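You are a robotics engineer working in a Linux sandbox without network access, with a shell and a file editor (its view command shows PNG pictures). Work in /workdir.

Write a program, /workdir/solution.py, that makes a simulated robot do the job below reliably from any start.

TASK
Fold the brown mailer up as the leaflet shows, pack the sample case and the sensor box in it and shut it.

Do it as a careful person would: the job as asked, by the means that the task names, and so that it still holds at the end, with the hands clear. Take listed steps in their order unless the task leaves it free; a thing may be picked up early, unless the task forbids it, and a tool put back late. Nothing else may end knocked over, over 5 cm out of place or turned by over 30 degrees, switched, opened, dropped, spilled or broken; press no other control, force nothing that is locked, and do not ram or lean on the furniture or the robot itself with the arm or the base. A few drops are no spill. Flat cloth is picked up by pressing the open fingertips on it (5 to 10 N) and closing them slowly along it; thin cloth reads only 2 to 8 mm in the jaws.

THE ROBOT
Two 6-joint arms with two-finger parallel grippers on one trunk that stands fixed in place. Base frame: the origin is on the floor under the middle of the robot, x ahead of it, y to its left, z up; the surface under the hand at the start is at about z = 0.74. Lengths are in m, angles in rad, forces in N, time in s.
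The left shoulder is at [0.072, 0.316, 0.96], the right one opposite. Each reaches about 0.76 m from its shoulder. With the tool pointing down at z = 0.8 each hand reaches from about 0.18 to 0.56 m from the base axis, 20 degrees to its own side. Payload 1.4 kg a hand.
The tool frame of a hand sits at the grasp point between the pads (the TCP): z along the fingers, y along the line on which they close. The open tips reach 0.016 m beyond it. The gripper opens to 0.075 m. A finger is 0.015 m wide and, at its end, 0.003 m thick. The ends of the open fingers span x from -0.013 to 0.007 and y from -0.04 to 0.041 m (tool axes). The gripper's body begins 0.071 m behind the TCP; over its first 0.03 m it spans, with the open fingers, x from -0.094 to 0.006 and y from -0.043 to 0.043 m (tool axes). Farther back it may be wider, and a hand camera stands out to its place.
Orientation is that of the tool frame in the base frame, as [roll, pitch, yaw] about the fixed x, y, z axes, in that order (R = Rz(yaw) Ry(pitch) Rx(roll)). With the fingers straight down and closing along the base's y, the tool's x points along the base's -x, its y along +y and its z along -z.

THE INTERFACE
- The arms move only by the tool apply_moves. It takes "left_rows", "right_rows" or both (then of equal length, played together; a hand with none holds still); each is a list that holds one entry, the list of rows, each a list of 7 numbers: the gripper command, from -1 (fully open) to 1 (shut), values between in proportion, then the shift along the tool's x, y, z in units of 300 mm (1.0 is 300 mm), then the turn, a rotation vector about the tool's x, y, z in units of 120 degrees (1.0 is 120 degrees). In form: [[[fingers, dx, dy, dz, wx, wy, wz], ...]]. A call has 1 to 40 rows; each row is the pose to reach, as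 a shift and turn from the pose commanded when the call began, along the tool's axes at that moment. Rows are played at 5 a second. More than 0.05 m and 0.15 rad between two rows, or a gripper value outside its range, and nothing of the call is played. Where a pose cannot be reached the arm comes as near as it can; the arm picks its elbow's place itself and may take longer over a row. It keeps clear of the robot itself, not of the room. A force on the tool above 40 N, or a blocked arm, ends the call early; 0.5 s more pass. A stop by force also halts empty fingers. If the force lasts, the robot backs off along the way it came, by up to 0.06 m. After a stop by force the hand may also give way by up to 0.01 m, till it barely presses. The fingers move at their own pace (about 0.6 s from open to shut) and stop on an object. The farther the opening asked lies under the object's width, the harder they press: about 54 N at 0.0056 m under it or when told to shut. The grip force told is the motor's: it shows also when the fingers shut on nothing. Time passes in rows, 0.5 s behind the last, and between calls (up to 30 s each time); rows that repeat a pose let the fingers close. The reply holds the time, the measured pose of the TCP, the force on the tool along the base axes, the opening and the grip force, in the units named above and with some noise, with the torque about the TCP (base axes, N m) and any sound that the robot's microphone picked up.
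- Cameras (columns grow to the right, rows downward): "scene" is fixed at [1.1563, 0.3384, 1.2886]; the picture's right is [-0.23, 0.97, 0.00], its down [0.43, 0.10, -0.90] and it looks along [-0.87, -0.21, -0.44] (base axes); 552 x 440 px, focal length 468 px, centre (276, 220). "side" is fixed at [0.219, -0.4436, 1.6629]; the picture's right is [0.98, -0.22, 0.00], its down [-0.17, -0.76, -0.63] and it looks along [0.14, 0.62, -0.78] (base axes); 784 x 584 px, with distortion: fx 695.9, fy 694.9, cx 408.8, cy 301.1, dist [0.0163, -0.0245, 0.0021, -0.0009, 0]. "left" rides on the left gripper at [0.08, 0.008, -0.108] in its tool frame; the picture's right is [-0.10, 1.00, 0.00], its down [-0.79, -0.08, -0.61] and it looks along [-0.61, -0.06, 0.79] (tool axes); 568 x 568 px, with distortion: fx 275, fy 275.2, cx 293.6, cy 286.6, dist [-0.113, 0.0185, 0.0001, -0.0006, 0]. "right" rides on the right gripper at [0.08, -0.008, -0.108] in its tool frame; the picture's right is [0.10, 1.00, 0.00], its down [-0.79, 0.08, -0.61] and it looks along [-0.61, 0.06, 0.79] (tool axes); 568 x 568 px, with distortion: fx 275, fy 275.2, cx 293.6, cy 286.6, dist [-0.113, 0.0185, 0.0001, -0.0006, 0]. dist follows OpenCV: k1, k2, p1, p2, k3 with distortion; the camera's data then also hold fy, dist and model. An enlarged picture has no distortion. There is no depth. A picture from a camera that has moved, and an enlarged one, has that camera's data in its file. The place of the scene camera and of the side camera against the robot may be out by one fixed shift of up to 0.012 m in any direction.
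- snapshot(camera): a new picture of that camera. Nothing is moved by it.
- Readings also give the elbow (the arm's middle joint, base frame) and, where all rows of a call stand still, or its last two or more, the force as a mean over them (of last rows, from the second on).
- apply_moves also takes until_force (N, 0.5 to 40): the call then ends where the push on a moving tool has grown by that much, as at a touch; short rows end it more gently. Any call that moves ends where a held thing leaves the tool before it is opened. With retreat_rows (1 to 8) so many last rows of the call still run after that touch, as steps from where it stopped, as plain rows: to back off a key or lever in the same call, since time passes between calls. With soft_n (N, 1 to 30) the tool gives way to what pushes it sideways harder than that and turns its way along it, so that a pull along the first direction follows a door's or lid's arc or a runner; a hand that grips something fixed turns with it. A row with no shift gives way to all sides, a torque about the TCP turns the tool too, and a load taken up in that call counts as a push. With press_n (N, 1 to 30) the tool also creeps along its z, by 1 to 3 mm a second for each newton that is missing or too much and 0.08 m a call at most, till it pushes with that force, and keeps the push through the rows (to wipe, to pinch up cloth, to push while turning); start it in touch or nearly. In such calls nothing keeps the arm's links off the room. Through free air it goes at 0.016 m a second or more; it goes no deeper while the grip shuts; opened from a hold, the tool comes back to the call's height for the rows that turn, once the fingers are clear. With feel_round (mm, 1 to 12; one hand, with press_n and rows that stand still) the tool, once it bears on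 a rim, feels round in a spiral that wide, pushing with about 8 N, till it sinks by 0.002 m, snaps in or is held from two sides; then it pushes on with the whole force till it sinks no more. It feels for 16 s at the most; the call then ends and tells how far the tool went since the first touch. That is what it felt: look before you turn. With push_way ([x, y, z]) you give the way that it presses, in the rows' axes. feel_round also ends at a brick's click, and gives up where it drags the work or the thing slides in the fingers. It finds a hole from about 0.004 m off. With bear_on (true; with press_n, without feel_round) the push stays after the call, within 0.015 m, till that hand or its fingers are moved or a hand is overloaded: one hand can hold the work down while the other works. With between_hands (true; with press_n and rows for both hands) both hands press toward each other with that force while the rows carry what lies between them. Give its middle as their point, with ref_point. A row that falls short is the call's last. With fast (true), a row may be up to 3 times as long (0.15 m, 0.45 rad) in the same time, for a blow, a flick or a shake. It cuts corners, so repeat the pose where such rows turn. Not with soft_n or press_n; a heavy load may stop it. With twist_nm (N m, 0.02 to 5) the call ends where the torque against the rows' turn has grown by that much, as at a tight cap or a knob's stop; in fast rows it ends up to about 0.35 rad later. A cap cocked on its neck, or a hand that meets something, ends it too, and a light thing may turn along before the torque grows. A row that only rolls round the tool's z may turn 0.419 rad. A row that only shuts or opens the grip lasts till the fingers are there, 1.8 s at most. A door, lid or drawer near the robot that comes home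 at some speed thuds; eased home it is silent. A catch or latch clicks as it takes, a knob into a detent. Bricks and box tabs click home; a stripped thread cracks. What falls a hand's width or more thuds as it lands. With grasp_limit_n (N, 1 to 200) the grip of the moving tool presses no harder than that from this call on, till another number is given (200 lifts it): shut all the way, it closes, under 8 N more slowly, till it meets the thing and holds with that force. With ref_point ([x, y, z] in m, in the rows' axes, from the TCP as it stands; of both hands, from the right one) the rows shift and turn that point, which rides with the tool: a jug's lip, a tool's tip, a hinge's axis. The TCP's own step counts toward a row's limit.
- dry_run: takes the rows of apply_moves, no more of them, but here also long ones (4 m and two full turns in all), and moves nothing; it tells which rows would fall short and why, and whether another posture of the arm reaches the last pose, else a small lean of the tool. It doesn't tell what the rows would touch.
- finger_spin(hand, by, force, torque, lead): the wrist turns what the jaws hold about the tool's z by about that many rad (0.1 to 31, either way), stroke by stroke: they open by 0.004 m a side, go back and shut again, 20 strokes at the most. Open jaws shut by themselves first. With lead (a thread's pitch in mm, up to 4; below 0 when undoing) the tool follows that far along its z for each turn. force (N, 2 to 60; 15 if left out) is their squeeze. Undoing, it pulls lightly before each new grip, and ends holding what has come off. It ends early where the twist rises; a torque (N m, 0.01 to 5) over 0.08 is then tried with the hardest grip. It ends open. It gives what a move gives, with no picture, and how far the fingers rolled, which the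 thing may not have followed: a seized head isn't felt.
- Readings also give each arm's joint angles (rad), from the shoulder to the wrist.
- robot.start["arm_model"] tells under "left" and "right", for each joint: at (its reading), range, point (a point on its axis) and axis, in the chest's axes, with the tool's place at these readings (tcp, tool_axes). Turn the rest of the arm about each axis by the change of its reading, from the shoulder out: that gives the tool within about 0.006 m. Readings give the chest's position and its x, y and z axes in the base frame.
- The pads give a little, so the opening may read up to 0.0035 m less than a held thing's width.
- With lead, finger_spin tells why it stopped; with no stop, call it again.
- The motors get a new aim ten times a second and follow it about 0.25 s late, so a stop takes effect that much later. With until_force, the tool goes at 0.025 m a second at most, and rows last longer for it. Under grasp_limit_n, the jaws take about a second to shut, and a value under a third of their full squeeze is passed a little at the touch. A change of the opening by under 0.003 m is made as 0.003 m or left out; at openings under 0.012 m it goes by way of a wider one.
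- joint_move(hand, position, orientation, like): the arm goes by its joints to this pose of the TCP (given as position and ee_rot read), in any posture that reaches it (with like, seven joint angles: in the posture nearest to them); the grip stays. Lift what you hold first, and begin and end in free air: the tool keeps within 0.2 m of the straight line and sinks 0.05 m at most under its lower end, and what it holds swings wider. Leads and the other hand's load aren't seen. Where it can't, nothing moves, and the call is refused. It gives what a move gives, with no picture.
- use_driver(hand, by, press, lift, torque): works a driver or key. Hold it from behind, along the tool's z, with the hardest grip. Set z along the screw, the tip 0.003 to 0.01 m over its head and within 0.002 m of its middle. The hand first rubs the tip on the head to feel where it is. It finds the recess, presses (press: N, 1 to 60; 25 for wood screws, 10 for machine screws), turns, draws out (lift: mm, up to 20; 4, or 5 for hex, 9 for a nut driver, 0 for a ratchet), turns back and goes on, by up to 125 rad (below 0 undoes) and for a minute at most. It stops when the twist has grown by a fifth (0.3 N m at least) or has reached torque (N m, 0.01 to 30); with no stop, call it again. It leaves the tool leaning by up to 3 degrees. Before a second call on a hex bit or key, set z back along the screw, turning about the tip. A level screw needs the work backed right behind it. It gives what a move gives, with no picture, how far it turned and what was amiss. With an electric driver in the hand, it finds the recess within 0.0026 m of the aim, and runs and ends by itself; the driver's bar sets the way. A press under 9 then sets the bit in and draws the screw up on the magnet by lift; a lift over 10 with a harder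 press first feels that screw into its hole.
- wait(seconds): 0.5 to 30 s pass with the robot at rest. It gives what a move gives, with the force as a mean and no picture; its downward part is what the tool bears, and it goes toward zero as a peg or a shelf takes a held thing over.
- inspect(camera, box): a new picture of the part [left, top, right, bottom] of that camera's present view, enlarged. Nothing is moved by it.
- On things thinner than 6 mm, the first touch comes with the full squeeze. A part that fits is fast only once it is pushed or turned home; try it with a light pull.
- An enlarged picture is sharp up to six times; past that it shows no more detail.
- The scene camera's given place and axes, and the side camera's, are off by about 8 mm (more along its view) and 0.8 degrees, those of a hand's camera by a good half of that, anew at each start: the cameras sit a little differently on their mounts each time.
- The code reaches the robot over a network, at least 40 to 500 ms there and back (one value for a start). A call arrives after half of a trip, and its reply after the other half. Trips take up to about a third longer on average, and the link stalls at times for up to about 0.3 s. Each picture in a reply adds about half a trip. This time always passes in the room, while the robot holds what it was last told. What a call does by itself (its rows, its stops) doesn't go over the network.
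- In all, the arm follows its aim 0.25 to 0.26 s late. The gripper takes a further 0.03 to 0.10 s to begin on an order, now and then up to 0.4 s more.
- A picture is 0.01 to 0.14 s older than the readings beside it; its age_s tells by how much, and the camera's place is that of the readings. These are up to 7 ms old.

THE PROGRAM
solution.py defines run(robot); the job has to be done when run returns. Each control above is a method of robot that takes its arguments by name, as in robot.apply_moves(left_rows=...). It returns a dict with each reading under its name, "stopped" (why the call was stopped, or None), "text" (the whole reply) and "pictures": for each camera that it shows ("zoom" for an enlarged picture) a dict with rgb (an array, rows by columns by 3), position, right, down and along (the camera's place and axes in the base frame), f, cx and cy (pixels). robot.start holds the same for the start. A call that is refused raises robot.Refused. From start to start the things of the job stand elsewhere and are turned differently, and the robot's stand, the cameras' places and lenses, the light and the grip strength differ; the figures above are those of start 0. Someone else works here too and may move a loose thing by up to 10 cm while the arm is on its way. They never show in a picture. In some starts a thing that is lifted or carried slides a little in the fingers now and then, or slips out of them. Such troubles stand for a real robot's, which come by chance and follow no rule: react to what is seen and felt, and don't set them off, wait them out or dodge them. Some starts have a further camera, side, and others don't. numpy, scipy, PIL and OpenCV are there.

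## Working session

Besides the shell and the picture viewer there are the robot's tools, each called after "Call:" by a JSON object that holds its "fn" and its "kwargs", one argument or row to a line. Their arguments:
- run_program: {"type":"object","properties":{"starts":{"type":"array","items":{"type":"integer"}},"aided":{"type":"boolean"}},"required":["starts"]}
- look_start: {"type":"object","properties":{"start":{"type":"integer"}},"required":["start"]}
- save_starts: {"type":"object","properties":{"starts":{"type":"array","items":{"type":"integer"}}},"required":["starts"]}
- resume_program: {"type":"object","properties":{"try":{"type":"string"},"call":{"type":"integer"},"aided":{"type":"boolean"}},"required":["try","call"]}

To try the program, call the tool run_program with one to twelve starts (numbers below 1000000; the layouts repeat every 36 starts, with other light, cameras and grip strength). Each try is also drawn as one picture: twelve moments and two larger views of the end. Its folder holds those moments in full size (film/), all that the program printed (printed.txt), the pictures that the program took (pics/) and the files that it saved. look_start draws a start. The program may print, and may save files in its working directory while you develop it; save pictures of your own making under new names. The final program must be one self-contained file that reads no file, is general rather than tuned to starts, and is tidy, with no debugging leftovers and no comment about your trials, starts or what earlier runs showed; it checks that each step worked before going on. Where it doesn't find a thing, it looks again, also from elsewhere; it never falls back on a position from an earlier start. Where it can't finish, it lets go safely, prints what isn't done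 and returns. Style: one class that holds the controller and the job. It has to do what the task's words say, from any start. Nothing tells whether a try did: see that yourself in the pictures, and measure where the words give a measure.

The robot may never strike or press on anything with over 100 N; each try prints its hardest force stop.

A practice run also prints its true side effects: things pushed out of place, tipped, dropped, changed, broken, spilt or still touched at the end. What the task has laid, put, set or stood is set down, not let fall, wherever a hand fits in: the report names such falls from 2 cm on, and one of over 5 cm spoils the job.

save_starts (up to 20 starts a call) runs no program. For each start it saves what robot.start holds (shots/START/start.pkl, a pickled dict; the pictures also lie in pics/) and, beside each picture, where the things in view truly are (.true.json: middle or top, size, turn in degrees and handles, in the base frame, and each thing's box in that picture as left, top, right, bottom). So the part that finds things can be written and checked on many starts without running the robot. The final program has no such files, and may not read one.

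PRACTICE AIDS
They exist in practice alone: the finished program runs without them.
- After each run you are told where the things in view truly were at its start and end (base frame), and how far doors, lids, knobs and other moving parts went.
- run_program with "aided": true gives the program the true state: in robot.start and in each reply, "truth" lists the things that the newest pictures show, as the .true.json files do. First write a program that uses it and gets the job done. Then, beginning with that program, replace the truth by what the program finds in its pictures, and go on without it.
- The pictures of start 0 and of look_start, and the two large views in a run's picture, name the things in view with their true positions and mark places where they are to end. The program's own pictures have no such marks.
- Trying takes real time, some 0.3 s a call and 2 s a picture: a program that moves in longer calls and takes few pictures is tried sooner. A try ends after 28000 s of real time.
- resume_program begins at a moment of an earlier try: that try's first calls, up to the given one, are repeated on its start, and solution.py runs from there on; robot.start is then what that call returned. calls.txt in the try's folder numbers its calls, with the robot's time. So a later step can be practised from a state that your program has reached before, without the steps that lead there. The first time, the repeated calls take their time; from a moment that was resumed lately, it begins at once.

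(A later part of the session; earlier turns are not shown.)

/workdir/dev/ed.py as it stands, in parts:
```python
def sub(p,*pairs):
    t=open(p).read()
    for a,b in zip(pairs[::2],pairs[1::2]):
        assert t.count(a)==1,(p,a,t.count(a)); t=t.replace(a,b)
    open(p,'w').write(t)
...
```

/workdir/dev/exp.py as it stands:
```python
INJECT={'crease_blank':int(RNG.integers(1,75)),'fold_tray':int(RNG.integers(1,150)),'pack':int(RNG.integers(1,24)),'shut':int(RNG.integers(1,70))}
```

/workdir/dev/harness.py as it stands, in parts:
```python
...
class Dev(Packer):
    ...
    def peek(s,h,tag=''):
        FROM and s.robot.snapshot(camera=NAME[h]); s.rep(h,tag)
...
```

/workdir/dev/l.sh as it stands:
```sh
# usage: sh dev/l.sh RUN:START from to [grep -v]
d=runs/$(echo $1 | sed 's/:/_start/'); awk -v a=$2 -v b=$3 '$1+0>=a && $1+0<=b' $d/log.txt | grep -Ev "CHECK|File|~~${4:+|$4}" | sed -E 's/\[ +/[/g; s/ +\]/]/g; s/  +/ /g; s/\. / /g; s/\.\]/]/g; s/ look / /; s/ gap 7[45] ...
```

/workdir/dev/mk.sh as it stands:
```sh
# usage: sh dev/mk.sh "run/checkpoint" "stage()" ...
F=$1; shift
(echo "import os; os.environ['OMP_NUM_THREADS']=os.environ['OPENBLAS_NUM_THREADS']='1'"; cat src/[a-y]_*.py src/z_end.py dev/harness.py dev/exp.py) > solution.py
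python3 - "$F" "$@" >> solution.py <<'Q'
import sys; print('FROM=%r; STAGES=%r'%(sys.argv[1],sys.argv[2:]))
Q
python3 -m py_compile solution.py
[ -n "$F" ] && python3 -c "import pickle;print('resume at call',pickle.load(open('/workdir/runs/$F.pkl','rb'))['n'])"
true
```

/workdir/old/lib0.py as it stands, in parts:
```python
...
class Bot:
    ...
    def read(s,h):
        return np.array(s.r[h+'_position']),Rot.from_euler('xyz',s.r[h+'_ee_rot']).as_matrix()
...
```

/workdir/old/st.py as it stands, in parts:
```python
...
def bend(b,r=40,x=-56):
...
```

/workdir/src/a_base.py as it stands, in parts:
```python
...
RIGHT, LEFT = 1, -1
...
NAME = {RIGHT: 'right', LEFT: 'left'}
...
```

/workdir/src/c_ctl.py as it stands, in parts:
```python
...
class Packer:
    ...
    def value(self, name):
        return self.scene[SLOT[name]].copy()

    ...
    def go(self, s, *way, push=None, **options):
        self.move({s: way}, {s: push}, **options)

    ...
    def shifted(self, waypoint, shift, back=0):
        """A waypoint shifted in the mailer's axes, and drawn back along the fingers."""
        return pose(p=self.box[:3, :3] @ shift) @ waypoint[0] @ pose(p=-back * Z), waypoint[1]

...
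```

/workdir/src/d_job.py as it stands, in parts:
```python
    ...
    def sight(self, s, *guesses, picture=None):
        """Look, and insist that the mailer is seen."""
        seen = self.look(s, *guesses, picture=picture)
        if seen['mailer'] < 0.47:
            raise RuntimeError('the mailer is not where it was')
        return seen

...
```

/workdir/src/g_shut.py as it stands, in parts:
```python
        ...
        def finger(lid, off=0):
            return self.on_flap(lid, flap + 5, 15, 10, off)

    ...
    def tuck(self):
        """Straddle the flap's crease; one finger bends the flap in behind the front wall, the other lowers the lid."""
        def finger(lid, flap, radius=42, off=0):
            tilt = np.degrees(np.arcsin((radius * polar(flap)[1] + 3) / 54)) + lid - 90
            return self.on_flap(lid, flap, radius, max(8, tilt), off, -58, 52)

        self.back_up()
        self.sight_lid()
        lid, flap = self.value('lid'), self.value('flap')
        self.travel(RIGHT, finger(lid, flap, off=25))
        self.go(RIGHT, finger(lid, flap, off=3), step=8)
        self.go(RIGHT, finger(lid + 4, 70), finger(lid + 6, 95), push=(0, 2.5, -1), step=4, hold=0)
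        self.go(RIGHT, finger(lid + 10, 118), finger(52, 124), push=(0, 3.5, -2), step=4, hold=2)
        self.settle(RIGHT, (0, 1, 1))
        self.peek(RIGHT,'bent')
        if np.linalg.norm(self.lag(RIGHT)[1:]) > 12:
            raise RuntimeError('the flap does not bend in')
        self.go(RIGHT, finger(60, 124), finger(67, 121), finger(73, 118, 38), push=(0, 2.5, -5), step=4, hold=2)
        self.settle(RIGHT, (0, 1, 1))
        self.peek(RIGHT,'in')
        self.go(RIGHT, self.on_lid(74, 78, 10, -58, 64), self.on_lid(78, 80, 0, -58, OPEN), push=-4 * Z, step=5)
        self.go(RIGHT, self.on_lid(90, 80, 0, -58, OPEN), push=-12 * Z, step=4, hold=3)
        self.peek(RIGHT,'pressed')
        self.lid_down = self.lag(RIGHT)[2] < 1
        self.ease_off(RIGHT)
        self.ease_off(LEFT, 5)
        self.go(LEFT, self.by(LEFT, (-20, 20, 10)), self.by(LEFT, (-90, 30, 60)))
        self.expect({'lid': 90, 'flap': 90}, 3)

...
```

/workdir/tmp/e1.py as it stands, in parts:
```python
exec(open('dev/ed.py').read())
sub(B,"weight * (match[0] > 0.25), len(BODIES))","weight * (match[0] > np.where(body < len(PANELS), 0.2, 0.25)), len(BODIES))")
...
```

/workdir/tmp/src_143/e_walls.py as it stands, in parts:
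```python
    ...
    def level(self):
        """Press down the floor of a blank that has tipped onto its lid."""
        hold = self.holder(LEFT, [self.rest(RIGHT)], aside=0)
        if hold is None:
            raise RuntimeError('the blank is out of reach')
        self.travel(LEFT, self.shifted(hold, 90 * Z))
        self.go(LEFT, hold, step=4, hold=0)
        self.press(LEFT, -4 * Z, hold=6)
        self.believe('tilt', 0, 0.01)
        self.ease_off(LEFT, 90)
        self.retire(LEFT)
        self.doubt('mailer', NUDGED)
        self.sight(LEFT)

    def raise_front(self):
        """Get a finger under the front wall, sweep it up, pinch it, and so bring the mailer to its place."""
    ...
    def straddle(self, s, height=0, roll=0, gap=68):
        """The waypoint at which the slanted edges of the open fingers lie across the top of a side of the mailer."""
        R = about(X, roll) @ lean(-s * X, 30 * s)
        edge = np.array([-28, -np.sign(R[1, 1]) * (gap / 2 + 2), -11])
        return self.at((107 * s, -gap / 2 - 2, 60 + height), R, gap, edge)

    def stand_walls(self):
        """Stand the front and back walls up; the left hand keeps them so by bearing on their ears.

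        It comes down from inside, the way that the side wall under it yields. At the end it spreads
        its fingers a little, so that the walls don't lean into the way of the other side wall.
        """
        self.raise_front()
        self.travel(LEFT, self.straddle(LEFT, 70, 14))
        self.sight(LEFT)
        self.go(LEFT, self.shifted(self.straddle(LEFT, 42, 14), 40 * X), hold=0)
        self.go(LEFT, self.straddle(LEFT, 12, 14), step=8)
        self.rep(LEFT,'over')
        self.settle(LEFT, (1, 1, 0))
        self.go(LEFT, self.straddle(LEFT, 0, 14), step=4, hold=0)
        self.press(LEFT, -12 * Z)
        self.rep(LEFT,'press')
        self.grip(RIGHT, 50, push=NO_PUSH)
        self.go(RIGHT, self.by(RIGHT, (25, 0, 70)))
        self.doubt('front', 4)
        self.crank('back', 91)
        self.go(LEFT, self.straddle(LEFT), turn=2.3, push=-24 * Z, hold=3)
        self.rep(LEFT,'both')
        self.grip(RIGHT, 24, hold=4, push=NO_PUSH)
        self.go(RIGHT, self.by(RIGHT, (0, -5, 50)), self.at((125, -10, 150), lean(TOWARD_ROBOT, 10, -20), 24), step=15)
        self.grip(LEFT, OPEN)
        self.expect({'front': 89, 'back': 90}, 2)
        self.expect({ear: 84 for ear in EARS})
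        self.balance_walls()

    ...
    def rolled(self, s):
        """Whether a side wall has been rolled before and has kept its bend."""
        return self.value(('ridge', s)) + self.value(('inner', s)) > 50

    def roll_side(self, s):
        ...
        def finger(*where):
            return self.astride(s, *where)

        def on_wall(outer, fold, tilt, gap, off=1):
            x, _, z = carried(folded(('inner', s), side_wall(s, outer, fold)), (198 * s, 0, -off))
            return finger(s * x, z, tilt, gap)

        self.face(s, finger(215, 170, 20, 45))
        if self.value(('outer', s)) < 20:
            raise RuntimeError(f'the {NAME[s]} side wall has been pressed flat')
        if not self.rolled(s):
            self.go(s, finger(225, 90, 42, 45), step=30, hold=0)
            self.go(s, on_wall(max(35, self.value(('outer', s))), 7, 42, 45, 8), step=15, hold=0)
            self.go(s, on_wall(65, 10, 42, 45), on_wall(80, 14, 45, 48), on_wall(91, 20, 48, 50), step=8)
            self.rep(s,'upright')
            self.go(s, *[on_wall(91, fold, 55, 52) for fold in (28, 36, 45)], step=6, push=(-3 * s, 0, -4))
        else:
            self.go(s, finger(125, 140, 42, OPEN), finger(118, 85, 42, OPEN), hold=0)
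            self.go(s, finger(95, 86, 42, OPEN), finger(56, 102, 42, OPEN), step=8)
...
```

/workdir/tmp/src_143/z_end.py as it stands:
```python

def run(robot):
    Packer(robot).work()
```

```bash
cd /workdir; W=170 sh dev/l.sh 142:203 276 395; echo; W=170 sh dev/l.sh 142:204 427 500
```

```text
276 STOPPED False False [4.7 29 10.6] [3.2 3.1 8.6]
276 MISHAP injected ['f', 'fold_tray', 'f', 'stand_walls', 'crank', 'haul', 'move', 'play']
300 l 0.92 d[1.7 0.7 0.2] box[367.8 -6.7 -92.1] e[-4.2 1.3 -0.1] front=52(1.0) rfe=71!68(0.8) lfe=74!70(-) lo=41(1.0) TILT21
300 l 0.88 d[-1.5 -1.6 -0.2] box[368.7 -7.9 -92.3] e[-3.3 0.1 -0.3] front=55(0.8) rfe=67(-) li=8(0.9) TILT21
300 r 0.87 d[-0.6 -0.3 -0.1] box[368.6 -8.5 -92.2] e[-3.4 -0.5 -0.2] rbe=64(0.7) lfe=69(-) lbe=62!66(0.9) TILT21
300 == fold_tray
307 l 0.82 d[-2.3 2.5 -0.1] box[366.8 -10.7 -92] e[-0.2 -2.7 -0] front=51(1.0) rfe=70(0.7) lfe=72(0.7) lbe=58!66(1.0)
310 r 0.79 d[0.9 1.5 0.2] box[365.5 -9.7 -92.1] e[-1.5 -1.7 -0.1] rbe=66(0.7)
312 pinch r err [-0.6 0.1 0.6] gap 2.0 box[368 -7 -93] rbe:74 lbe:66
313 top r err [0.2 -4 -0.8] gap 2.0 box[383 0 -89] back:89 rbe:92 lbe:85
319 r 0.73 d[2.7 -0.5 -0] box[398.7 2.5 -91.7] e[0.7 1.5 -0.7] back=35(0.8) ro=40!44(0.6) rr=7!4(1.0) ri=7!11(0.3) lfe=73!70(0.9) lbe=60!66(0.9)
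319 == stand_walls
325 r 0.76 d[-2.2 -1.6 0.1] box[399.9 0.9 -91.4] e[1.9 -0.1 -0.4] ro=45(0.5) rr=8!4(-) ri=7!11(-) lfe=70(1.0) lbe=60!66(-)
328 swept r err [-7.3 11.6 9.2] box[398 1 -91] front:61 rr:4 ri:11 lbe:66
329 swept r err [-6.9 6 3] front:79 rfe:76 rr:4 ri:11 lfe:74 lbe:66
330 pinch r err [-1.8 6.9 10.4] gap 2.7 box[409 1 -87] front:63 rr:4 ri:11 lbe:66
331 up r err [-4.8 13 14.4] gap 2.6 front:89 rfe:86 rr:4 ri:11 lfe:85 lbe:66
335 hauled r err [-6.3 17.7 16.4] gap 2.7 box[386 -2 -90] front:89 rfe:85 ro:36 rr:4 ri:11 lfe:77 lbe:66 lo:14
337 hauled r err [0.3 -0.8 14.1] gap 2.6 box[366 -9 -89] front:90 rfe:86 ro:38 rr:4 ri:11 lfe:76 lbe:66 lo:9
339 l 0.85 d[-10.1 0.4 0.2] box[365.2 -10.1 -89.6] e[-0.8 -1.1 -0.6] front=91(0.9) rfe=84(-) ro=45!39(-) rr=8!4(-) ri=7!11(-) lfe=77(-) lbe=65(1.0) lo=11!8(-)
339 TIGHT ['left'] {'limit': 9}
340 TIGHT ['left'] {'limit': 9}
341 over l err [-0.4 -2.6 -3.3] gap 68.3 rfe:87 ro:40 rr:4 ri:11 lo:7
341 TIGHT ['left'] {'limit': 9}
342 TIGHT ['left'] {'limit': 9}
344 TIGHT ['left'] {'limit': 9}
345 TIGHT ['left'] {'limit': 9}
346 press l err [3 1.7 4.3] gap 67.7 rfe:87 ro:40 rr:4 ri:11 lo:6
350 r 0.71 d[0.6 -1.5 0] box[365.7 -10.3 -89.1] e[-0.3 -1.3 -0.1] rfe=89(0.8) ro=41(0.6) rr=7!4(-) ri=7!11(1.0) lbe=63!66(0.8) lo=11!4(-)
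352 pinch r err [-1.1 -2.6 -1.9] gap 2.0 rbe:75 rr:4 ri:11 lbe:66 lo:4
353 top r err [2.2 -4.4 -2] gap 2.0 box[362 -10 -91] back:92 rbe:90 rr:4 ri:11 lbe:66 lo:0
353 TIGHT ['left'] {'limit': 9}
354 both l err [-5 0.8 -3.1] gap 68.1 back:92 rfe:86 rbe:90 rr:4 ri:11 lfe:60 lo:0
356 TIGHT ['left'] {'limit': 9}
358 r 0.77 d[-0.2 4.9 -0.3] box[364.6 -10.6 -90.9] e[2.6 -0.6 0.1] front=86(1.0) back=89(0.9) rfe=83(0.6) rbe=86(0.8) rr=8!4(-) ri=6!11(0.7) lfe=94!61(-) lbe=73!64(-) lo=
358 WALLS 85.85 89.31 0
358 == latch 1
360 r 0.67 d[1.1 -0.1 -0.4] box[364.7 -9.5 -90.8] e[1.7 1.5 0.2] rr=9!4(0.0) ri=6!11(0.8) rw=3(0.2) lfe=94!61(-) lbe=74!64(0.6) lo=19!9(-)
363 upright r err [12.9 -4.6 -7.5] gap 50.4 rfe:91 rbe:90 ro:90 rr:14 ri:11 lfe:61 lbe:64 lo:8
364 level r err [8 3.3 -0.4] gap 51.0 box[364 6 -95] rfe:91 rbe:93 ro:91 rr:14 ri:11 lfe:64 lbe:70 lo:11
366 ridge r err [5.6 4 10.4] gap 52.0 rfe:92 rbe:97 ro:91 rr:15 ri:11 lfe:64 lbe:70 lo:11
367 past r err [12.6 -5.6 -6.4] gap 35.4 rfe:90 rbe:90 ro:90 ri:11 lfe:65 lbe:71 lo:10
368 deep r err [24.6 -7.2 3.1] gap 37.8 front:80 rfe:91 rbe:90 ro:90 rr:14 ri:13 lfe:65 lbe:71 lo:10
370 grip 0.0 44.0
373 grip 0.0 44.0
376 grip 0.0 43.8
379 grip 0.0 44.6
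382 24 r err [31.1 -9.5 -22.2] gap 0.0 front:80 rfe:90 rbe:90 ro:90 ri:15 lfe:65 lbe:71 lo:10
382 [-1.3, 2.0, 15.1] 43.4 3.56
385 > stopped in row 5 (left hand): the force on the tool passed its limit at 40 N (the readings are from after the stop); the commanded pose is now the measured one
385 EASED left
389 seat r err [32.1 -29.9 -50.8] gap 63.8 box[342 54 -92] front:51 back:62 rfe:69 rbe:72 ro:58 lfe:75 lbe:78 lo:68
389 [0.3, -0.6, 15.9]
392 r 0.04 d[0 0 0] box[364.7 -9.5 -90.8] e[22.7 -63.5 1.2] front=86!51(-) back=89!62(-) rfe=90!69(-) rbe=90!72(-) ro=90!58(-) rr=90(-) ri=90(-) lfe=94!75(-) lbe=74!78(-)
392 MISHAP the mailer is not where it was ['f', 'fold_tray', 'f', 'latch', 'sight']
394 TIGHT ['left'] {'limit': 9}

427 r 0.88 d[2.2 4.9 0.3] box[381 -5.9 -91] e[1 2.1 0] flap=46(0.8)
427 == fold_wings
430 r 0.83 d[0.1 0.4 -0.1] box[381.5 -5.5 -91.3] e[1.5 2.5 -0.3]
431 l 0.88 d[-1.1 0.8 -0.1] box[381.1 -6.3 -91.3] e[1.1 1.7 -0.3]
433 pinch r err [0.8 0.2 -0.2] gap 2.0 box[380 -8 -91]
433 pinch l err [1 -0 -1.6] gap 2.0
433 TIGHT ['right', 'left'] {'arms': 7}
434 folded r err [1.8 -0.2 -1] gap 2.0 box[410 -1 -90] rw:94 lw:94
434 TIGHT ['right', 'left'] {'body': 8}
435 lowered r err [0.8 0.7 2.3] gap 2.2 rw:93 lw:93
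435 TIGHT ['right'] {'limit': 9}
436 TIGHT ['right'] {'limit': 9}
437 == lower_lid
440 r 0.74 d[4.3 1.5 0.3] box[408.8 4.3 -90.3] e[-0.2 4.3 -0.3] lid=32(0.8) rw=88!84(0.5) lw=90!93(-)
442 on r err [1.4 4 1.2] gap 0.0 flap:64 rw:84 lw:93
442 TIGHT ['left'] {'limit': 9}
444 TIGHT ['left'] {'limit': 9}
446 down r err [1.6 1.5 3] gap 0.0 lid:61 flap:52
448 r 0.65 d[-2.2 -1.4 0.1] box[410.1 2.2 -90.2] e[1.1 2.2 -0.2] lid=38(0.8) flap=1!45(0.7)
448 == tuck
452 backed l err [-1 1.3 -3.2] gap 0.0 box[408 0 -89] flap:45
453 r 0.66 d[-0.5 -0.5 0.1] box[410.5 2 -90] e[2.5 2 -1] flap=1!45(0.5)
456 TIGHT ['right'] {'arms': 9}
457 TIGHT ['right'] {'arms': 9}
460 bent r err [4 -17.3 0.8] gap 52.1 lid:72 flap:46
460 MISHAP the flap does not bend in ['shut', 'f', 'tuck']
464 VIA right [25, 17, 22, 12, 20, 15, 25, 12]
464 ROUTE lacks right 12.2
465 VIA right [16, 7, 11, 8, 7, 7, 16, 7]
465 ROUTE lacks right 6.62
484 l 0.86 d[0.4 -0.3 0.1] box[406.5 1.2 -88.2] e[0.5 1.2 -0.2] lid=56(0.8) flap=45(0.7)
484 r 0.84 d[-0.5 -0.6 0.1] box[406.8 0.8 -88.1] e[0.8 0.8 -0.1]
484 r 0.79 d[-0 0.4 0.1] box[406.5 0.8 -88.2] e[0.5 0.8 -0.2]
484 == tuck
488 backed l err [-1 1.1 -3.1] gap 0.0 box[405 0 -87]
489 r 0.85 d[-0.2 0.2 0.1] box[406.6 0.6 -88.2] e[1.6 0.6 -1.2]
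495 TIGHT ['right'] {'arms': 8}
496 bent r err [-0.2 -20.1 -1.4] gap 52.6 lid:62 flap:94
496 MISHAP the flap does not bend in ['shut', 'f', 'tuck']
496 TIGHT ['right'] {'arms': 4}
```

```bash
cd /workdir; W=170 sh dev/l.sh 142:203 396 595 TIGHT; ls runs/142_start203/ runs/142_start203/film | head -50
```

```text
416 l 0.89 d[-2.1 2.1 0.3] box[348.5 -18.3 -88.6] e[-2.5 -3.3 -0.6] front=48(0.9) back=41(0.8) rfe=68(0.8) rbe=66(0.9) ro=54(0.6) rr=7(-) ri=5!11(0.9) lfe=56(-) lbe=50(0.
416 r 0.90 d[2.8 -3.1 -0.1] box[352.2 -15.3 -88.7] e[1.2 -0.3 -0.7] ro=49(0.7) rr=11!4(-) ri=5!11(0.8) lo=18(-)
416 l 0.92 d[-0.2 0.3 0.1] box[351.9 -15.5 -88.7] e[0.9 -0.5 -0.7] rr=10!4(-) ri=5!11(1.0)
416 == fold_tray
419 r 0.74 d[0.9 -0.1 0] box[350.6 -15.7 -88] e[-0.4 -0.7 0] front=52(0.5) ro=52(0.6) rr=9!4(-) ri=6!11(1.0)
421 pinch r err [-2.7 1.5 -3.5] gap 2.0 box[352 -13 -89] rbe:74 rr:4 ri:11
422 top r err [-1.2 -2.5 -1.7] gap 2.0 box[369 -6 -83] back:88 rbe:98 rr:4 ri:11
428 r 0.92 d[2.3 -0.1 -0] box[394.3 2.3 -90.9] e[-0.7 -0.7 0.1] rr=8!4(1.0) ri=7!11(1.0) lo=14(-)
428 == crease ('outer', -1)
431 r 0.60 d[-0.1 -0.6 0] box[394.7 2.1 -90.8] e[-0.3 -0.9 0.2] lbe=59!52(0.8)
436 l 0.83 d[-2.8 -1.1 0] box[395.9 -0.7 -90.7] e[0.9 -3.7 0.3] lbe=59!52(-)
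437 set l err [-3.7 -11.2 -5.6] box[395 3 -91] rr:4 ri:11 lbe:52
438 swept l err [-8.4 -2.9 -9.5] rr:4 ri:11 lfe:127 lbe:119 lo:110 lr:15 li:23
440 l 0.78 d[-1 -0.5 -0] box[396 -1.7 -90.8] e[1 -4.7 0.2] front=45(0.8) back=38(1.0) lfe=70(0.9) lbe=63(0.9) lo=54(0.9) li=11(0.8)
442 == stand_walls
448 r 0.77 d[4.5 -0.8 0] box[396.7 2.6 -90.7] e[0.7 -0.4 0.3] rr=4(-) ri=10(0.8) lbe=63!66(-)
451 swept r err [-7.6 13.4 6.4] front:61 lbe:66
452 swept r err [-7.1 5.8 -1.2] front:77 rfe:76 ro:48 lfe:76 lbe:66 lo:48
453 pinch r err [-2.2 10.4 5.1] gap 2.6 box[407 3 -86] front:62 ro:47 lo:48
454 up r err [-5.1 13.6 8.5] gap 2.6 front:89 rfe:86 ro:47 lfe:86 lo:47
458 hauled r err [-6.4 20.8 9.3] gap 2.6 box[388 -1 -89] front:91 rfe:88 ro:47 lfe:88 lo:47
462 hauled r err [-1.1 3.5 10.5] gap 2.5 box[369 -7 -89] front:91 rfe:88 ro:47 lfe:88 lo:47
464 l 0.69 d[-9.5 -3.4 -0.1] box[368.4 -9.4 -89.9] e[-0.6 -2.4 -0.9] front=90(0.8) rfe=84!88(-) ro=52!47(-) lfe=88(-) lo=54!47(-)
466 over l err [-3.3 -4.8 -7] gap 67.9 box[368 -12 -89] rfe:88 ro:47 lfe:70 lo:2 lr:17 li:65
471 press l err [2 -3.9 -1] gap 67.3 rfe:88 ro:47 lfe:82 lo:-0 li:79
475 r 0.79 d[-2.8 -2.2 0] box[369.3 -13.2 -89.2] e[0.3 -1.2 -0.2] front=94(-) rfe=90(0.7) ro=48(0.6) lfe=88!81(-) lbe=61!66(0.9) lo=55!-0(-) li=11!79(-)
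477 pinch r err [-1.6 1.3 -2.7] gap 2.0 rbe:74 rw:-1 lfe:81 lbe:66 lo:-0 li:79
478 top r err [1.8 4.6 -0.4] gap 2.0 rbe:91 rw:-1 lfe:81 lbe:66 lo:-0 li:79
479 both l err [-6.5 -5.2 -3] gap 67.3 back:92 rfe:85 rbe:91 rw:-1 lfe:70 lbe:68 lo:0
483 r 0.87 d[-0.4 0.9 0.1] box[369.9 -13.7 -89.9] e[1.9 -1.7 0.1] front=82(0.9) back=90(1.0) rfe=77(0.8) rbe=87(0.7) ro=38(0.9) lfe=96!70(-) lbe=68(-) lo=57!5(-) li=11!45
483 WALLS 82.42 89.86 0
485 r 0.85 d[0.1 0 0.1] box[369.9 -13.6 -89.8] e[1.9 -0.6 0.2] front=88(0.9) back=86(0.9) rfe=83(0.8) rw=-1(-) lfe=96!68(-) lbe=62(-) lo=60!11(-) li=11!45(-) senso[457.7 
485 WALLS 88.04 85.96 2.13
485 == latch 1
487 r 0.78 d[1.4 -2.2 -0.1] box[371.5 -12.2 -89.6] e[2.5 0.8 -0.6] lfe=96!67(-) lo=63!10(-) li=11!45(-)
490 upright r err [12.2 -1.6 -8.1] gap 50.4 rfe:90 rbe:90 ro:90 lfe:67 lbe:59 lo:5 li:45
491 level r err [17.7 7.3 -6.1] gap 50.8 box[376 -4 -87] rfe:110 rbe:96 ro:91 lfe:68 lo:6 li:45
493 ridge r err [15.2 9.2 5.4] gap 51.7 rfe:111 rbe:96 ro:91 lfe:68 lo:5 li:45
494 past r err [11.3 25 4.1] gap 35.1 box[382 7 -80] front:92 back:48 rfe:100 rbe:94 ro:91 rr:12 lfe:74 lo:0 li:45
495 deep r err [22.7 25.4 15.5] gap 38.2 front:92 back:48 rfe:100 rbe:96 ro:91 rr:18 ri:14 lfe:74 lo:0 li:45
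497 grip 0.0 40.9
500 grip 0.0 43.7
503 grip 0.0 44.3
506 grip 0.0 43.8
509 24 r err [21.2 8.7 -16.6] gap 0.0 front:92 back:48 rfe:100 rbe:103 ro:91 rr:33 ri:26 lfe:75 lbe:59 lo:0 li:45
509 [-1.9, -1.3, 17.2] 43.8 9.21
513 ANEW right [-12.6 -10 9.5]
516 seat r err [-23.4 -12.5 -0.8] gap 64.0 box[379 6 -80] front:47 back:42 rfe:155 rbe:150 ro:122 rr:79 lfe:31 lbe:36 lo:6 li:38
516 [-0.8, 7.7, 20.2]
519 r 0.40 d[0 0 0] box[371.5 -12.2 -89.6] e[-7.5 -18.2 -9.6] front=88!41(-) back=86!37(-) rfe=90!82(-) rbe=90!80(-) ro=90!66(-) rr=90!41(-) ri=90!12(-) lfe=96!32(-) lbe=
519 MISHAP the mailer is not where it was ['f', 'fold_tray', 'f', 'latch', 'sight']
543 l 0.87 d[-0.8 1.2 0.3] box[380.2 -1.5 -81.9] e[-1.8 -3.5 0.1] front=40(0.9) back=36(0.8) rfe=80(0.9) rbe=79(0.9) ro=67(0.9) rr=20!41(0.8) ri=31!12(0.8) lfe=42!48(-) l
543 l 0.89 d[0.9 -1.1 0.2] box[381 -0.4 -81.9] e[-1 -2.4 0.1] rr=16!41(0.9) ri=34!12(0.9) lfe=47(1.0) lo=19!13(0.8) lr=16!5(-) li=16!38(0.9)
543 r 0.86 d[0.4 -0.7 -0] box[381.3 -0.1 -81.9] e[-0.7 -2.1 0.1] front=46(0.4) rfe=83(1.0) rr=15!41(1.0) ri=42!12(1.0) lbe=47!51(0.9) lo=16(-) lr=14!5(-) li=18!38(0.8)
543 == fold_tray
543 == crease ('outer', -1)
546 r 0.70 d[0.6 -0.3 -0.1] box[381.6 0.4 -81.9] e[-0.4 -1.6 0.1] front=48!42(0.4) rbe=71!80(0.6) rr=15!41(-) ri=42!12(-) lbe=54(0.9) lo=16!13(-) lr=15!5(-) li=18!38(0.7)
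551 l 0.71 d[-2.1 0.8 0.1] box[383.6 -1.3 -81.3] e[1.6 -2.3 0.7] front=42(0.8) back=21(-) rbe=71!80(-) rr=15!41(-) ri=42!12(-) lo=17!13(0.8) lr=15!5(-) li=19!38(0.6)
552 set l err [-4.6 -11.9 -3.4] box[382 2 -82] rbe:80 rr:41 ri:12 lo:6 lr:6 li:45
553 swept l err [-2.1 -3.2 -5] rbe:80 rr:41 ri:12 lfe:112 lbe:96 lo:96 lr:11 li:57
555 l 0.75 d[-1 0.3 0] box[382.9 -2.5 -81.4] e[0.9 -4.5 0.6] rbe=75!80(-) ro=68!65(-) rr=16!41(0.7) ri=35!12(0.6) lfe=63(0.9) lbe=63(1.0) lo=54!39(0.7) lr=7(0.5) li=14!46
557 == stand_walls
557 VIA right [5, 4, 5, 5, 11, 27, 27, 12]
563 r 0.88 d[3.1 -0.1 0] box[382.9 -0.2 -81.8] e[0.9 -1.2 0.2] back=25(-) flap=-3(-) rbe=75!80(-) ro=65(0.9) rr=9!41(1.0) ri=47!12(0.9) lo=55!39(-) li=14!46(-)
566 swept r err [-5.9 12.9 10.9] front:62 rbe:80 rr:41 ri:12 lo:39 li:46
567 swept r err [-5.2 6.8 4] front:79 rbe:80 rr:41 ri:12 lo:26 li:45
568 pinch r err [-1.4 8.5 9.9] gap 2.7 box[392 3 -78] front:63 rbe:80 rr:41 ri:12 lo:26 li:45
569 up r err [-3.2 13.5 13] gap 2.6 front:89 rfe:88 rbe:80 rr:41 ri:12 lo:6 li:45
573 hauled r err [-1.9 13.9 13.5] gap 2.6 box[379 -3 -89] front:92 back:28 rfe:89 rbe:80 rr:41 ri:12 lo:1 li:45
575 hauled r err [1 0.7 14.1] gap 2.6 box[366 -7 -89] front:92 back:28 rfe:89 rbe:80 rr:41 ri:12 lo:1 li:45
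577 l 0.74 d[-7.9 2.1 0.2] box[364.2 -7.9 -89.1] e[-1.8 -0.9 -0.1] front=92(0.9) rfe=84!89(-) rbe=79(0.8) rr=9!41(-) ri=47!12(-) lfe=85!61(-) lo=55!1(0.3) li=14!45(-)
579 over l err [-0.8 -7.8 -7.3] gap 68.0 back:28 rfe:89 rr:41 ri:12 lfe:61 lo:1 li:45
584 press l err [1.6 3 0.5] gap 67.5 back:28 rfe:89 rr:41 ri:12 lfe:62 lo:0 li:45
588 r 0.79 d[1.5 -0 -0] box[364.3 -6.3 -89.2] e[-0.7 0.7 0.8] rbe=81(1.0) rr=9!41(1.0) ri=51!12(0.7) lfe=85!61(-) lo=57!1(-) li=14!45(-)
590 pinch r err [0.9 -0.6 -2.3] gap 2.1 box[364 -7 -90] back:28 rbe:74 rr:41 ri:12 lfe:61 lo:1 li:45
591 > stopped in row 25 (right hand): the force on the tool passed its limit at 57 N (the readings are from after the stop); the commanded pose is now the measured one
591 STOP of 25 r last [42 29.4 147.3 -37.7 124.2 29.9] read [37.7 19.4 141.7 -32.9 126.2 27.2] off [93 -11.9 -11.3]
591 STOPPED False False [15.2 30 46.3] [1.5 -21.4 3.3]
591 MISHAP a hand met something: stopped in row 25 (right hand): the force on the tool passed its limit at 57 N (the readings are from after the stop); the commanded pose
runs/142_start203/:
calls.txt
clear_away47.pkl
crease117.pkl
crease147.pkl
crease158.pkl
crease177.pkl
crease220.pkl
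crease239.pkl
crease440.pkl
crease555.pkl
crease_blank179.pkl
film
film.png
log.txt
looks
mishap276.pkl
mishap392.pkl
mishap519.pkl
mishap591.pkl
mishap76.pkl
pics
printed.txt
solution.py
stand_walls358.pkl
stand_walls485.pkl
survey36.pkl
work.pkl

runs/142_start203/film:
00_0s.png
01_53s.png
02_105s.png
03_157s.png
04_241s.png
05_365s.png
06_576s.png
07_791s.png
08_1028s.png
09_1201s.png
10_1403s.png
11_1577s.png
```

```bash
cd /workdir; for d in runs/142_* runs/135_*; do echo "## ${d#runs/}"; grep -E "^[0-9]+ (over|both) l|^[0-9]+ hauled r.*gap 2\.[3-9]" $d/log.txt | sed -E 's/\[ +/[/g; s/  +/ /g; s/ (rr|ri|rw|lw|rfe|rbe|ro|flap|lid):-?[0-9]+//g' | cut -c1-130 | head -4; done 2>/dev/null | head -90
```

```text
## 142_start180
262 hauled r err [-3.2 17.4 7.8] gap 2.6 box[384. -3. -89.] front:92 back:22 lfe:88 lo:47
266 hauled r err [0. -1.5 7.2] gap 2.6 box[365. -8. -89.] front:92 back:22 lfe:88 lo:47
270 over l err [0.3 -1.6 -3.5] gap 68.0 back:22 lo:36
283 both l err [-1.3 -0.4 2.2] gap 67.5 back:92 lbe:93 lo:35
## 142_start181
250 hauled r err [-3.1 15.2 9.1] gap 2.6 box[383. 0. -89.] front:92 lfe:88 lo:45
252 hauled r err [0.7 0.5 9.1] gap 2.6 box[368. -4. -90.] front:92 lfe:88 lo:45
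301 hauled r err [0.3 15.2 13.9] gap 2.6 box[383. -7. -89.] front:92 lfe:88 lr:4 li:12
303 hauled r err [0.2 1.1 14.4] gap 2.6 box[369. -8. -90.] front:92 lfe:88 lr:4 li:12
## 142_start183
285 hauled r err [-2. 14.6 10.1] gap 2.6 box[381. -5. -89.] front:92 lfe:88 lo:46
288 hauled r err [0.1 -0.7 10.3] gap 2.6 box[367. -9. -89.] front:92 lfe:88 lo:46
292 over l err [-2.1 -3.5 -3.1] gap 67.7 lo:34
304 both l err [1.7 -0.1 1.7] gap 67.3 lbe:88 lo:36
## 142_start184
216 hauled r err [-2.2 16.6 7.4] gap 2.4 box[384. -2. -89.] front:92 lfe:88 lo:45
219 hauled r err [0.3 0.4 6.4] gap 2.4 box[368. -5. -89.] front:91 lfe:88 lo:45
223 over l err [-0.2 -3.6 -4.3] gap 68.1 lo:34
## 142_start188
287 hauled r err [-1.3 14.6 12.4] gap 2.6 box[383. -7. -89.] front:92 lfe:88 lo:47 lr:4
290 hauled r err [0. -1.4 11.3] gap 2.6 box[368. -10. -90.] front:92 lfe:88 lo:47 lr:4
294 over l err [-1.7 -1.9 -3.5] gap 68.0 lo:35
372 hauled r err [-0. 15.1 14.7] gap 2.6 box[384. -9. -89.] front:92 lfe:88 lbe:66 lo:42 lr:2
## 142_start190
262 hauled r err [-3.1 15.5 7.8] gap 2.5 box[381. -3. -89.] front:92 lfe:88 lo:45
265 hauled r err [0.5 -0.8 7.6] gap 2.5 box[366. -8. -89.] front:92 lfe:88 lo:45
269 over l err [-1. -3.3 -2.8] gap 68.0 lo:35
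281 both l err [4.2 -0.3 2.3] gap 67.4 back:92 lbe:90 lo:36
## 142_start195
236 hauled r err [-2.1 16.3 9.3] gap 2.6 box[382. -2. -89.] front:92 lfe:88 lo:46
238 hauled r err [-0.6 -0.9 9.2] gap 2.6 box[365. -6. -89.] front:92 lfe:88 lo:46
242 over l err [-0.6 -3.3 -3.6] gap 68.0 lo:35
255 both l err [3.3 -4. 0.9] gap 67.7 back:92 lbe:91 lo:36
## 142_start200
221 hauled r err [-3.3 17. 7.9] gap 2.4 box[384. 1. -90.] front:92 lfe:88 lo:45
224 hauled r err [-1.1 -0.4 7.3] gap 2.4 box[368. -5. -91.] front:92 lfe:88 lo:45
228 over l err [-2.1 -3.2 -3.4] gap 67.9 lo:35
241 both l err [-2. 0.8 -2.6] gap 67.9 back:92 lbe:88 lo:36
## 142_start203
257 hauled r err [-4.5 16.1 8.7] gap 2.6 box[382. 0. -89.] front:92 lfe:88 lo:48
261 hauled r err [-0.7 -0.1 8.5] gap 2.6 box[366. -6. -90.] front:92 lfe:88 lo:48
265 over l err [-0.3 -2.8 -3.8] gap 67.7 lo:35
335 hauled r err [-6.3 17.7 16.4] gap 2.7 box[386. -2. -90.] front:89 lfe:77 lbe:66 lo:14
## 142_start204
273 hauled r err [-2. 14.1 7.1] gap 2.5 box[381. -2. -89.] front:92 lfe:88 lo:43 lr:4 li:20
275 hauled r err [0. 0.3 6.3] gap 2.5 box[368. -5. -89.] front:92 lfe:88 lo:43 lr:4 li:20
279 over l err [0.4 -3.6 -3.3] gap 67.8 lo:32 lr:3
290 both l err [-2.6 -1. 1. ] gap 67.6 lfe:83 lbe:88 lo:33 lr:3
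## 142_start207
277 hauled r err [-1.2 15.5 8.4] gap 2.6 box[385. -4. -89.] front:92 lfe:88 lo:46 lr:4
279 hauled r err [1. -0.1 8.3] gap 2.6 box[369. -7. -89.] front:92 lfe:88 lo:46 lr:4
283 over l err [-0.5 -2.3 -3.2] gap 68.0 lfe:88 lo:34 lr:3
295 both l err [1.2 -3.6 -0.3] gap 67.2 lfe:88 lbe:88 lo:36 lr:3
## 142_start212
254 hauled r err [-1.9 16.2 12.5] gap 2.7 box[383. -7. -90.] front:92 lfe:88 lo:46
256 hauled r err [1. 0.8 12.8] gap 2.7 box[368. -10. -90.] front:91 lfe:88 lo:46
260 over l err [-3.9 -2.9 -1.8] gap 67.9 lo:35
272 both l err [-2.6 1.1 0.9] gap 67.5 back:92 lbe:88 lo:36
## 135_start144
206 hauled r err [-2.7 15.6 7.1] gap 2.6 box[382. -5. -89.] front:92 lfe:88 lo:46
210 hauled r err [-0.9 -1.4 5.9] gap 2.6 box[366. -9. -90.] front:92 lfe:88 lo:46
214 over l err [0.7 -3.9 -3.2] gap 67.7 lo:36
227 both l err [2.1 0.7 2.3] gap 67.7 back:92 lbe:98 lo:36
## 135_start146
214 hauled r err [-2.7 14.9 7.3] gap 2.7 box[387. -4. -89.] front:92 lfe:88 lo:46
217 hauled r err [0.2 -1.2 6.5] gap 2.7 box[372. -9. -90.] front:92 lfe:88 lo:46
221 over l err [-1. -4.1 -3.8] gap 67.6 lfe:88 lo:36
233 both l err [2.1 -7.5 -0.9] gap 67.6 lfe:88 lbe:96 lo:37
## 135_start149
213 hauled r err [-1.9 15.6 9. ] gap 2.4 box[382. -6. -89.] front:92 lfe:88 lo:47 lr:4
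216 hauled r err [0.5 0.2 8.7] gap 2.4 box[368. -10. -89.] front:91 lfe:88 lo:47 lr:4
220 over l err [-1.1 -2.9 -3.6] gap 67.9 lo:36
232 both l err [2.7 -3.2 0.5] gap 67.7 back:91 lfe:93 lbe:91 lo:37
## 135_start150
224 hauled r err [-1.1 16.2 11.5] gap 2.4 box[383. -6. -89.] front:92 lfe:88 lo:47
228 hauled r err [-1.7 -0.4 11.2] gap 2.6 box[367. -8. -90.] front:92 lfe:88 lo:47
232 over l err [-0.6 -3. -2.8] gap 68.4 lo:36
245 both l err [4.1 -1.9 2.7] gap 68.4 back:92 lbe:97 lo:36
## 135_start151
224 hauled r err [-1.2 20.8 9.7] gap 2.5 box[387. -5. -89.] front:92 lfe:88 lo:44
226 hauled r err [1.2 1.2 9.5] gap 2.5 box[368. -8. -89.] front:92 lfe:88 lo:44
230 over l err [-1.3 -2.8 -2.8] gap 67.9 lo:34
243 both l err [3.9 -4.7 -1.2] gap 67.9 lfe:92 lbe:95 lo:37
## 135_start153
213 hauled r err [-1.2 13.5 8.6] gap 2.4 box[379. -3. -89.] front:92 lfe:88 lo:47
215 hauled r err [1. 0. 8.] gap 2.4 box[367. -6. -89.] front:92 lfe:88 lo:47
219 over l err [0.3 -1.6 -1.8] gap 68.0 lo:36
230 both l err [1.7 -4.7 -0.8] gap 67.6 back:92 lbe:93 lo:36
## 135_start154
```

```bash
cd /workdir; W=190 sh dev/l.sh 142:207 475 560
```

```text
475 r 0.73 d[0.3 -1.3 0.2] box[407.4 0.6 -90.2] e[-2.6 2.6 -0.2] lid=40(0.8)
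475 == tuck
480 backed l err [-1.9 0.7 -4.1] gap 0.0
481 r 0.71 d[-1.6 -0.8 0] box[407.5 -0.4 -89.7] e[-1.5 1.6 -0.7]
487 INJECTED ['shut', 'tuck', 'settle']
489 STOPPED False True [1.1 -1.8 1] [-0.1 0.3 -0.6]
489 MISHAP injected ['shut', 'f', 'tuck', 'settle', 'go', 'move', 'play']
513 l 0.96 d[-0.4 -1 0.1] box[406 -1.8 -87.6] e[-1 0.2 -0.6] lid=37(1.0) flap=72(0.9) rw=14!86(1.0) lw=87(0.8)
513 r 0.85 d[-0.1 -0.3 0.1] box[406.2 -1.9 -87.6] e[-0.8 0.1 -0.6] rw=16!86(0.2)
513 l 0.87 d[0.5 1.2 -0] box[405.3 -1.5 -87.5] e[-1.7 0.5 -0.5] rw=18!86(-)
513 == fold_wings
514 VIA left [39, 47, 31, 27, 44, 14, 39, 27]
514 ROUTE lacks left 13.91
514 TIGHT ['left'] {'body': 3}
517 r 0.80 d[0.1 -0.2 -0.5] box[405.1 -1.5 -87.4] e[-1.9 0.5 -0.4] rw=16!86(0.6)
518 l 0.72 d[0.8 1 -0.5] box[404.4 -1 -87.4] e[-2.6 1 -0.4] rw=13!86(0.3)
518 TIGHT ['right', 'left'] {'body': 3}
519 TIGHT ['right', 'left'] {'body': 9}
520 pinch r err [1.5 0.4 -3.6] gap 0.0 box[408 -1 -86] rw:86
520 MISHAP the fingers missed the card ['shut', 'f', 'fold_wings', 'check_pinch']
522 TIGHT ['left'] {'body': 9}
523 TIGHT ['left'] {'body': -4}
524 > left hand out of reach, approached as far as the arm can: row 3 (row 3: the arm would meet the robot's body; short by 0.006 m and 0.0 rad)
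524 VIA left [33, 14, 33, 16, 44, 4, 33, 9]
525 VIA left [33, 14, 33, 16, 44, 4, 33, 9]
525 TIGHT ['left'] {'body': 3}
527 ANEW left [-2.3 4.3 -2.4]
546 l 0.92 d[-0.1 0.6 0] box[404.6 -1.4 -86.8] e[-3.4 0.6 -0.8] rw=90!86(-)
546 r 0.95 d[-0 -1.6 0.1] box[405.9 -1.4 -86.7] e[-2.1 0.6 -0.7] rw=90!86(0.6)
546 l 0.87 d[0.1 0.2 0] box[405.7 -1.3 -86.8] e[-2.3 0.7 -0.8] rw=90!86(-)
546 == tuck
551 backed l err [-2.6 1.6 -3.5] gap 0.0 lid:34
552 r 0.91 d[-1.4 -1.8 0] box[406.2 -2.4 -86.5] e[-0.8 -0.4 -0.5]
559 bent r err [-11.6 72.3 69.2] gap 52.6 box[404 -1 -82] lid:-17 flap:103 lw:54
559 MISHAP the flap does not bend in ['shut', 'f', 'tuck']
```

```bash
cd /workdir; grep -nE "^ *(55[0-9]|56[0-1])[ :.]" runs/142_start207/calls.txt | cut -c1-260; cat tmp/v.py | head -30; ls runs/142_start207/looks | tail -30 | tr '\n' ' '
```

```text
550:550 1282.2 s apply_moves
551:551 1283.6 s apply_moves
552:552 1283.7 s snapshot
553:553 1287.9 s apply_moves
554:554 1289.2 s apply_moves
555:555 1291.6 s apply_moves
556:556 1294.4 s apply_moves
557:557 1295.6 s apply_moves
558:558 1296.8 s apply_moves
559:559 1298.0 s apply_moves
560:560 1299.3 s apply_moves
561:561 1300.9 s apply_moves
import sys
exec(''.join(open(f'/workdir/src/{n}.py').read() for n in('a_base','b_see','c_ctl'))); exec(open('/workdir/dev/vis.py').read())
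ims=[]
for n in sys.argv[2:]:
    b,h,p=restore(glob.glob(f'/workdir/runs/{sys.argv[1].replace(":","_start") if ":" in sys.argv[1] else sys.argv[1]+"_*"}/looks/{int(n):04d}.pkl')[0]); b.state=b.d.get('after',b.state)
    ims.append(overlay(p,b.camera(p),b.scene))
sheet(ims,min(len(ims),2 if len(ims)==4 else 3),int(os.environ.get('PW',568)))
0499.pkl 0501.pkl 0503.pkl 0506.pkl 0508.pkl 0510.pkl 0512.pkl 0517.pkl 0518.pkl 0530.pkl 0532.pkl 0534.pkl 0536.pkl 0539.pkl 0541.pkl 0543.pkl 0545.pkl 0552.pkl 0567.pkl 0569.pkl 0571.pkl 0573.pkl 0576.pkl 0578.pkl 0580.pkl 0582.pkl 0586.pkl 0587.pkl 0596.pkl 0604.pkl 
```

```bash
cd /workdir; cp -r src tmp/src_143b; : > dev/exp.py; cat dev/ed.py; python3 - <<'Q'
exec(open('dev/ed.py').read())
sub(W,"""        self.sight(LEFT)
        self.go(LEFT, self.shifted(self.straddle(LEFT, 42, 14), 40 * X), hold=0)""","""        self.sight(LEFT)
        self.check_raised(LEFT)
        self.go(LEFT, self.shifted(self.straddle(LEFT, 42, 14), 40 * X), hold=0)""")
sub(W,"""        if self.value(('outer', s)) < 20:
            raise RuntimeError(f'the {NAME[s]} side wall has been pressed flat')
        if not self.rolled(s):""","""        self.check_raised(s)
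        if not self.rolled(s):""")
sub(W,"""    def stand_walls(self):""","""    def check_raised(self, s):
        if self.value(('outer', s)) < 20:
            raise RuntimeError(f'the {NAME[s]} side wall has been pressed flat')

    def stand_walls(self):""")
sub(G,"""        self.go(RIGHT, finger(lid + 4, 70), finger(lid + 6, 95), push=(0, 2.5, -1), step=4, hold=0)
        self.go(RIGHT, finger(lid + 10, 118), finger(52, 124), push=(0, 3.5, -2), step=4, hold=2)
""","""        bend = [finger(lid + share * max(52 - lid, 0), angle)
                for share, angle in ((0.3, max(flap, 70)), (0.45, 95), (0.7, 118), (1, 124))]
        self.go(RIGHT, *bend[:2], push=(0, 2.5, -1), step=4, hold=0)
        self.peek(RIGHT,'half')
        self.go(RIGHT, *bend[2:], push=(0, 3.5, -2), step=4, hold=2)
        self.peek(RIGHT,'full')
""")
Q
sh dev/mk.sh "142_start207/mishap520" "let_go()" "find_mailer()" "attempt('shut',b.shut)"
```

```text
def sub(p,*pairs):
    t=open(p).read()
    for a,b in zip(pairs[::2],pairs[1::2]):
        assert t.count(a)==1,(p,a,t.count(a)); t=t.replace(a,b)
    open(p,'w').write(t)
def cut(p,a,b,new):
    t=open(p).read(); i=t.index(a); j=t.index(b,i) if b else len(t); open(p,'w').write(t[:i]+new+t[j:])
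A,B,C,D,E,W,F,G=('/workdir/src/'+n+'.py' for n in('a_base','b_see','c_ctl','d_job','e_fold','e_walls','f_pack','g_shut'))
resume at call 520
```

Call:
{"fn": "resume_program", "kwargs": {
  "try": "142_start207",
  "call": 520,
  "aided": true
}}

```text
start 207: the program ran to its end; ended at 1602 s after 199 calls; force stops 0; side effects: mailer right dust is still touched; picture: runs/143_start207/film.png
truly, at the start (base frame, m): brown mailer middle [0.539, 0.043, 0.741], turned 94.0 degrees; sample case middle [0.388, 0.29, 0.749], turned -143.0 degrees; brown mailer inside top [0.535, 0.043, 0.743], turned 94.0 degrees; sensor box middle [0.537, -0.27, 0.75], turned 165.0 degrees; brown mailer tuck flap middle [0.249, 0.022, 0.741], turned to -0.0 degrees (shut 90.0, open 0.0); brown mailer right lid wing middle [0.333, 0.15, 0.741], turned to 0.0 degrees (shut 90.0, open 0.0); brown mailer lid middle [0.343, 0.029, 0.741], turned to 0.0 degrees (shut 90.0, open 0.0); brown mailer right back ear middle [0.432, 0.171, 0.741], turned to 0.0 degrees (shut 90.0, open 0.0); brown mailer back wall middle [0.44, 0.036, 0.741], turned to -0.0 degrees (shut 90.0, open 0.0); brown mailer left lid wing middle [0.35, -0.092, 0.741], turned to 0.0 degrees (shut 90.0, open 0.0); brown mailer left back ear middle [0.451, -0.099, 0.741], turned to 0.0 degrees (shut 90.0, open 0.0); brown mailer right outer wall middle [0.529, 0.184, 0.741], turned to 0.0 degrees (shut 90.0, open 0.0); brown mailer right wall top middle [0.526, 0.219, 0.741], turned to 0.0 degrees (shut 90.0, open 0.0); brown mailer right inner wall middle [0.524, 0.255, 0.741], turned to 0.0 degrees (shut 90.0, open 0.0)
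truly, at the end (base frame, m): brown mailer middle [0.383, 0.001, 0.744], turned -90.0 degrees; sample case middle [0.369, 0.004, 0.755], turned 90.0 degrees; brown mailer inside top [0.387, 0.001, 0.745], turned -90.0 degrees; sensor box middle [0.421, -0.002, 0.755], turned -90.0 degrees; brown mailer right lid wing middle [0.428, -0.109, 0.876], turned to 50.7 degrees (shut 90.0, open 0.0); brown mailer left lid wing middle [0.426, 0.115, 0.872], turned to 54.6 degrees (shut 90.0, open 0.0); brown mailer left wall top middle [0.383, 0.107, 0.806], turned to 92.8 degrees (shut 90.0, open 0.0); brown mailer right wall top middle [0.384, -0.103, 0.81], turned to 92.8 degrees (shut 90.0, open 0.0); brown mailer tuck flap middle [0.414, 0.005, 0.944], turned to 75.6 degrees (shut 90.0, open 0.0); brown mailer lid middle [0.446, 0.004, 0.873], turned to 3.4 degrees (shut 90.0, open 0.0); brown mailer left inner wall middle [0.383, 0.103, 0.774], turned to 86.6 degrees (shut 90.0, open 0.0); brown mailer right outer wall middle [0.384, -0.107, 0.778], turned to 89.6 degrees (shut 90.0, open 0.0); brown mailer left outer wall middle [0.383, 0.11, 0.774], turned to 89.6 degrees (shut 90.0, open 0.0); brown mailer right inner wall middle [0.384, -0.1, 0.778], turned to 86.5 degrees (shut 90.0, open 0.0); brown mailer right back ear middle [0.42, -0.104, 0.777], turned to 89.6 degrees (shut 90.0, open 0.0); brown mailer left back ear middle [0.42, 0.107, 0.773], turned to 89.6 degrees (shut 90.0, open 0.0)
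truly, parts that move: brown mailer tuck flap turns from 90 (shut) to 0 (open) degrees: -0 at the start, -0 to 127.9 on the way, 75.6 at the end; brown mailer right lid wing turns from 90 (shut) to 0 (open) degrees: 0 at the start, 0 to 95 on the way, 50.7 at the end; brown mailer lid turns from 90 (shut) to 0 (open) degrees: 0 at the start, -18.1 to 60.4 on the way, 3.4 at the end; brown mailer right back ear turns from 90 (shut) to 0 (open) degrees: 0 at the start, 0 to 131.9 on the way, 89.6 at the end; brown mailer back wall turns from 90 (shut) to 0 (open) degrees: -0 at the start, -0.2 to 92 on the way, 89.8 at the end; brown mailer left lid wing turns from 90 (shut) to 0 (open) degrees: 0 at the start, 0 to 94.5 on the way, 54.6 at the end; brown mailer left back ear turns from 90 (shut) to 0 (open) degrees: 0 at the start, 0 to 130.6 on the way, 89.6 at the end; brown mailer right outer wall turns from 90 (shut) to 0 (open) degrees: 0 at the start, 0 to 110.2 on the way, 89.6 at the end
Trying again to shut: the flap does not bend in.
Trying again to shut: the flap does not bend in.
Trying again to shut: the flap does not bend in.
r
                            ~~~~~~~~~~~~~~~~~~~~^^^^^^^^^^
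  File "solution.py", line 2251, in fold_wings
    self.check_pinch(s)
    ~~~~~~~~~~~~~~~~^^^
  File "solution.py", line 1627, in check_pinch
    raise RuntimeError('the fingers missed the card')
RuntimeError: the fingers missed the card
```

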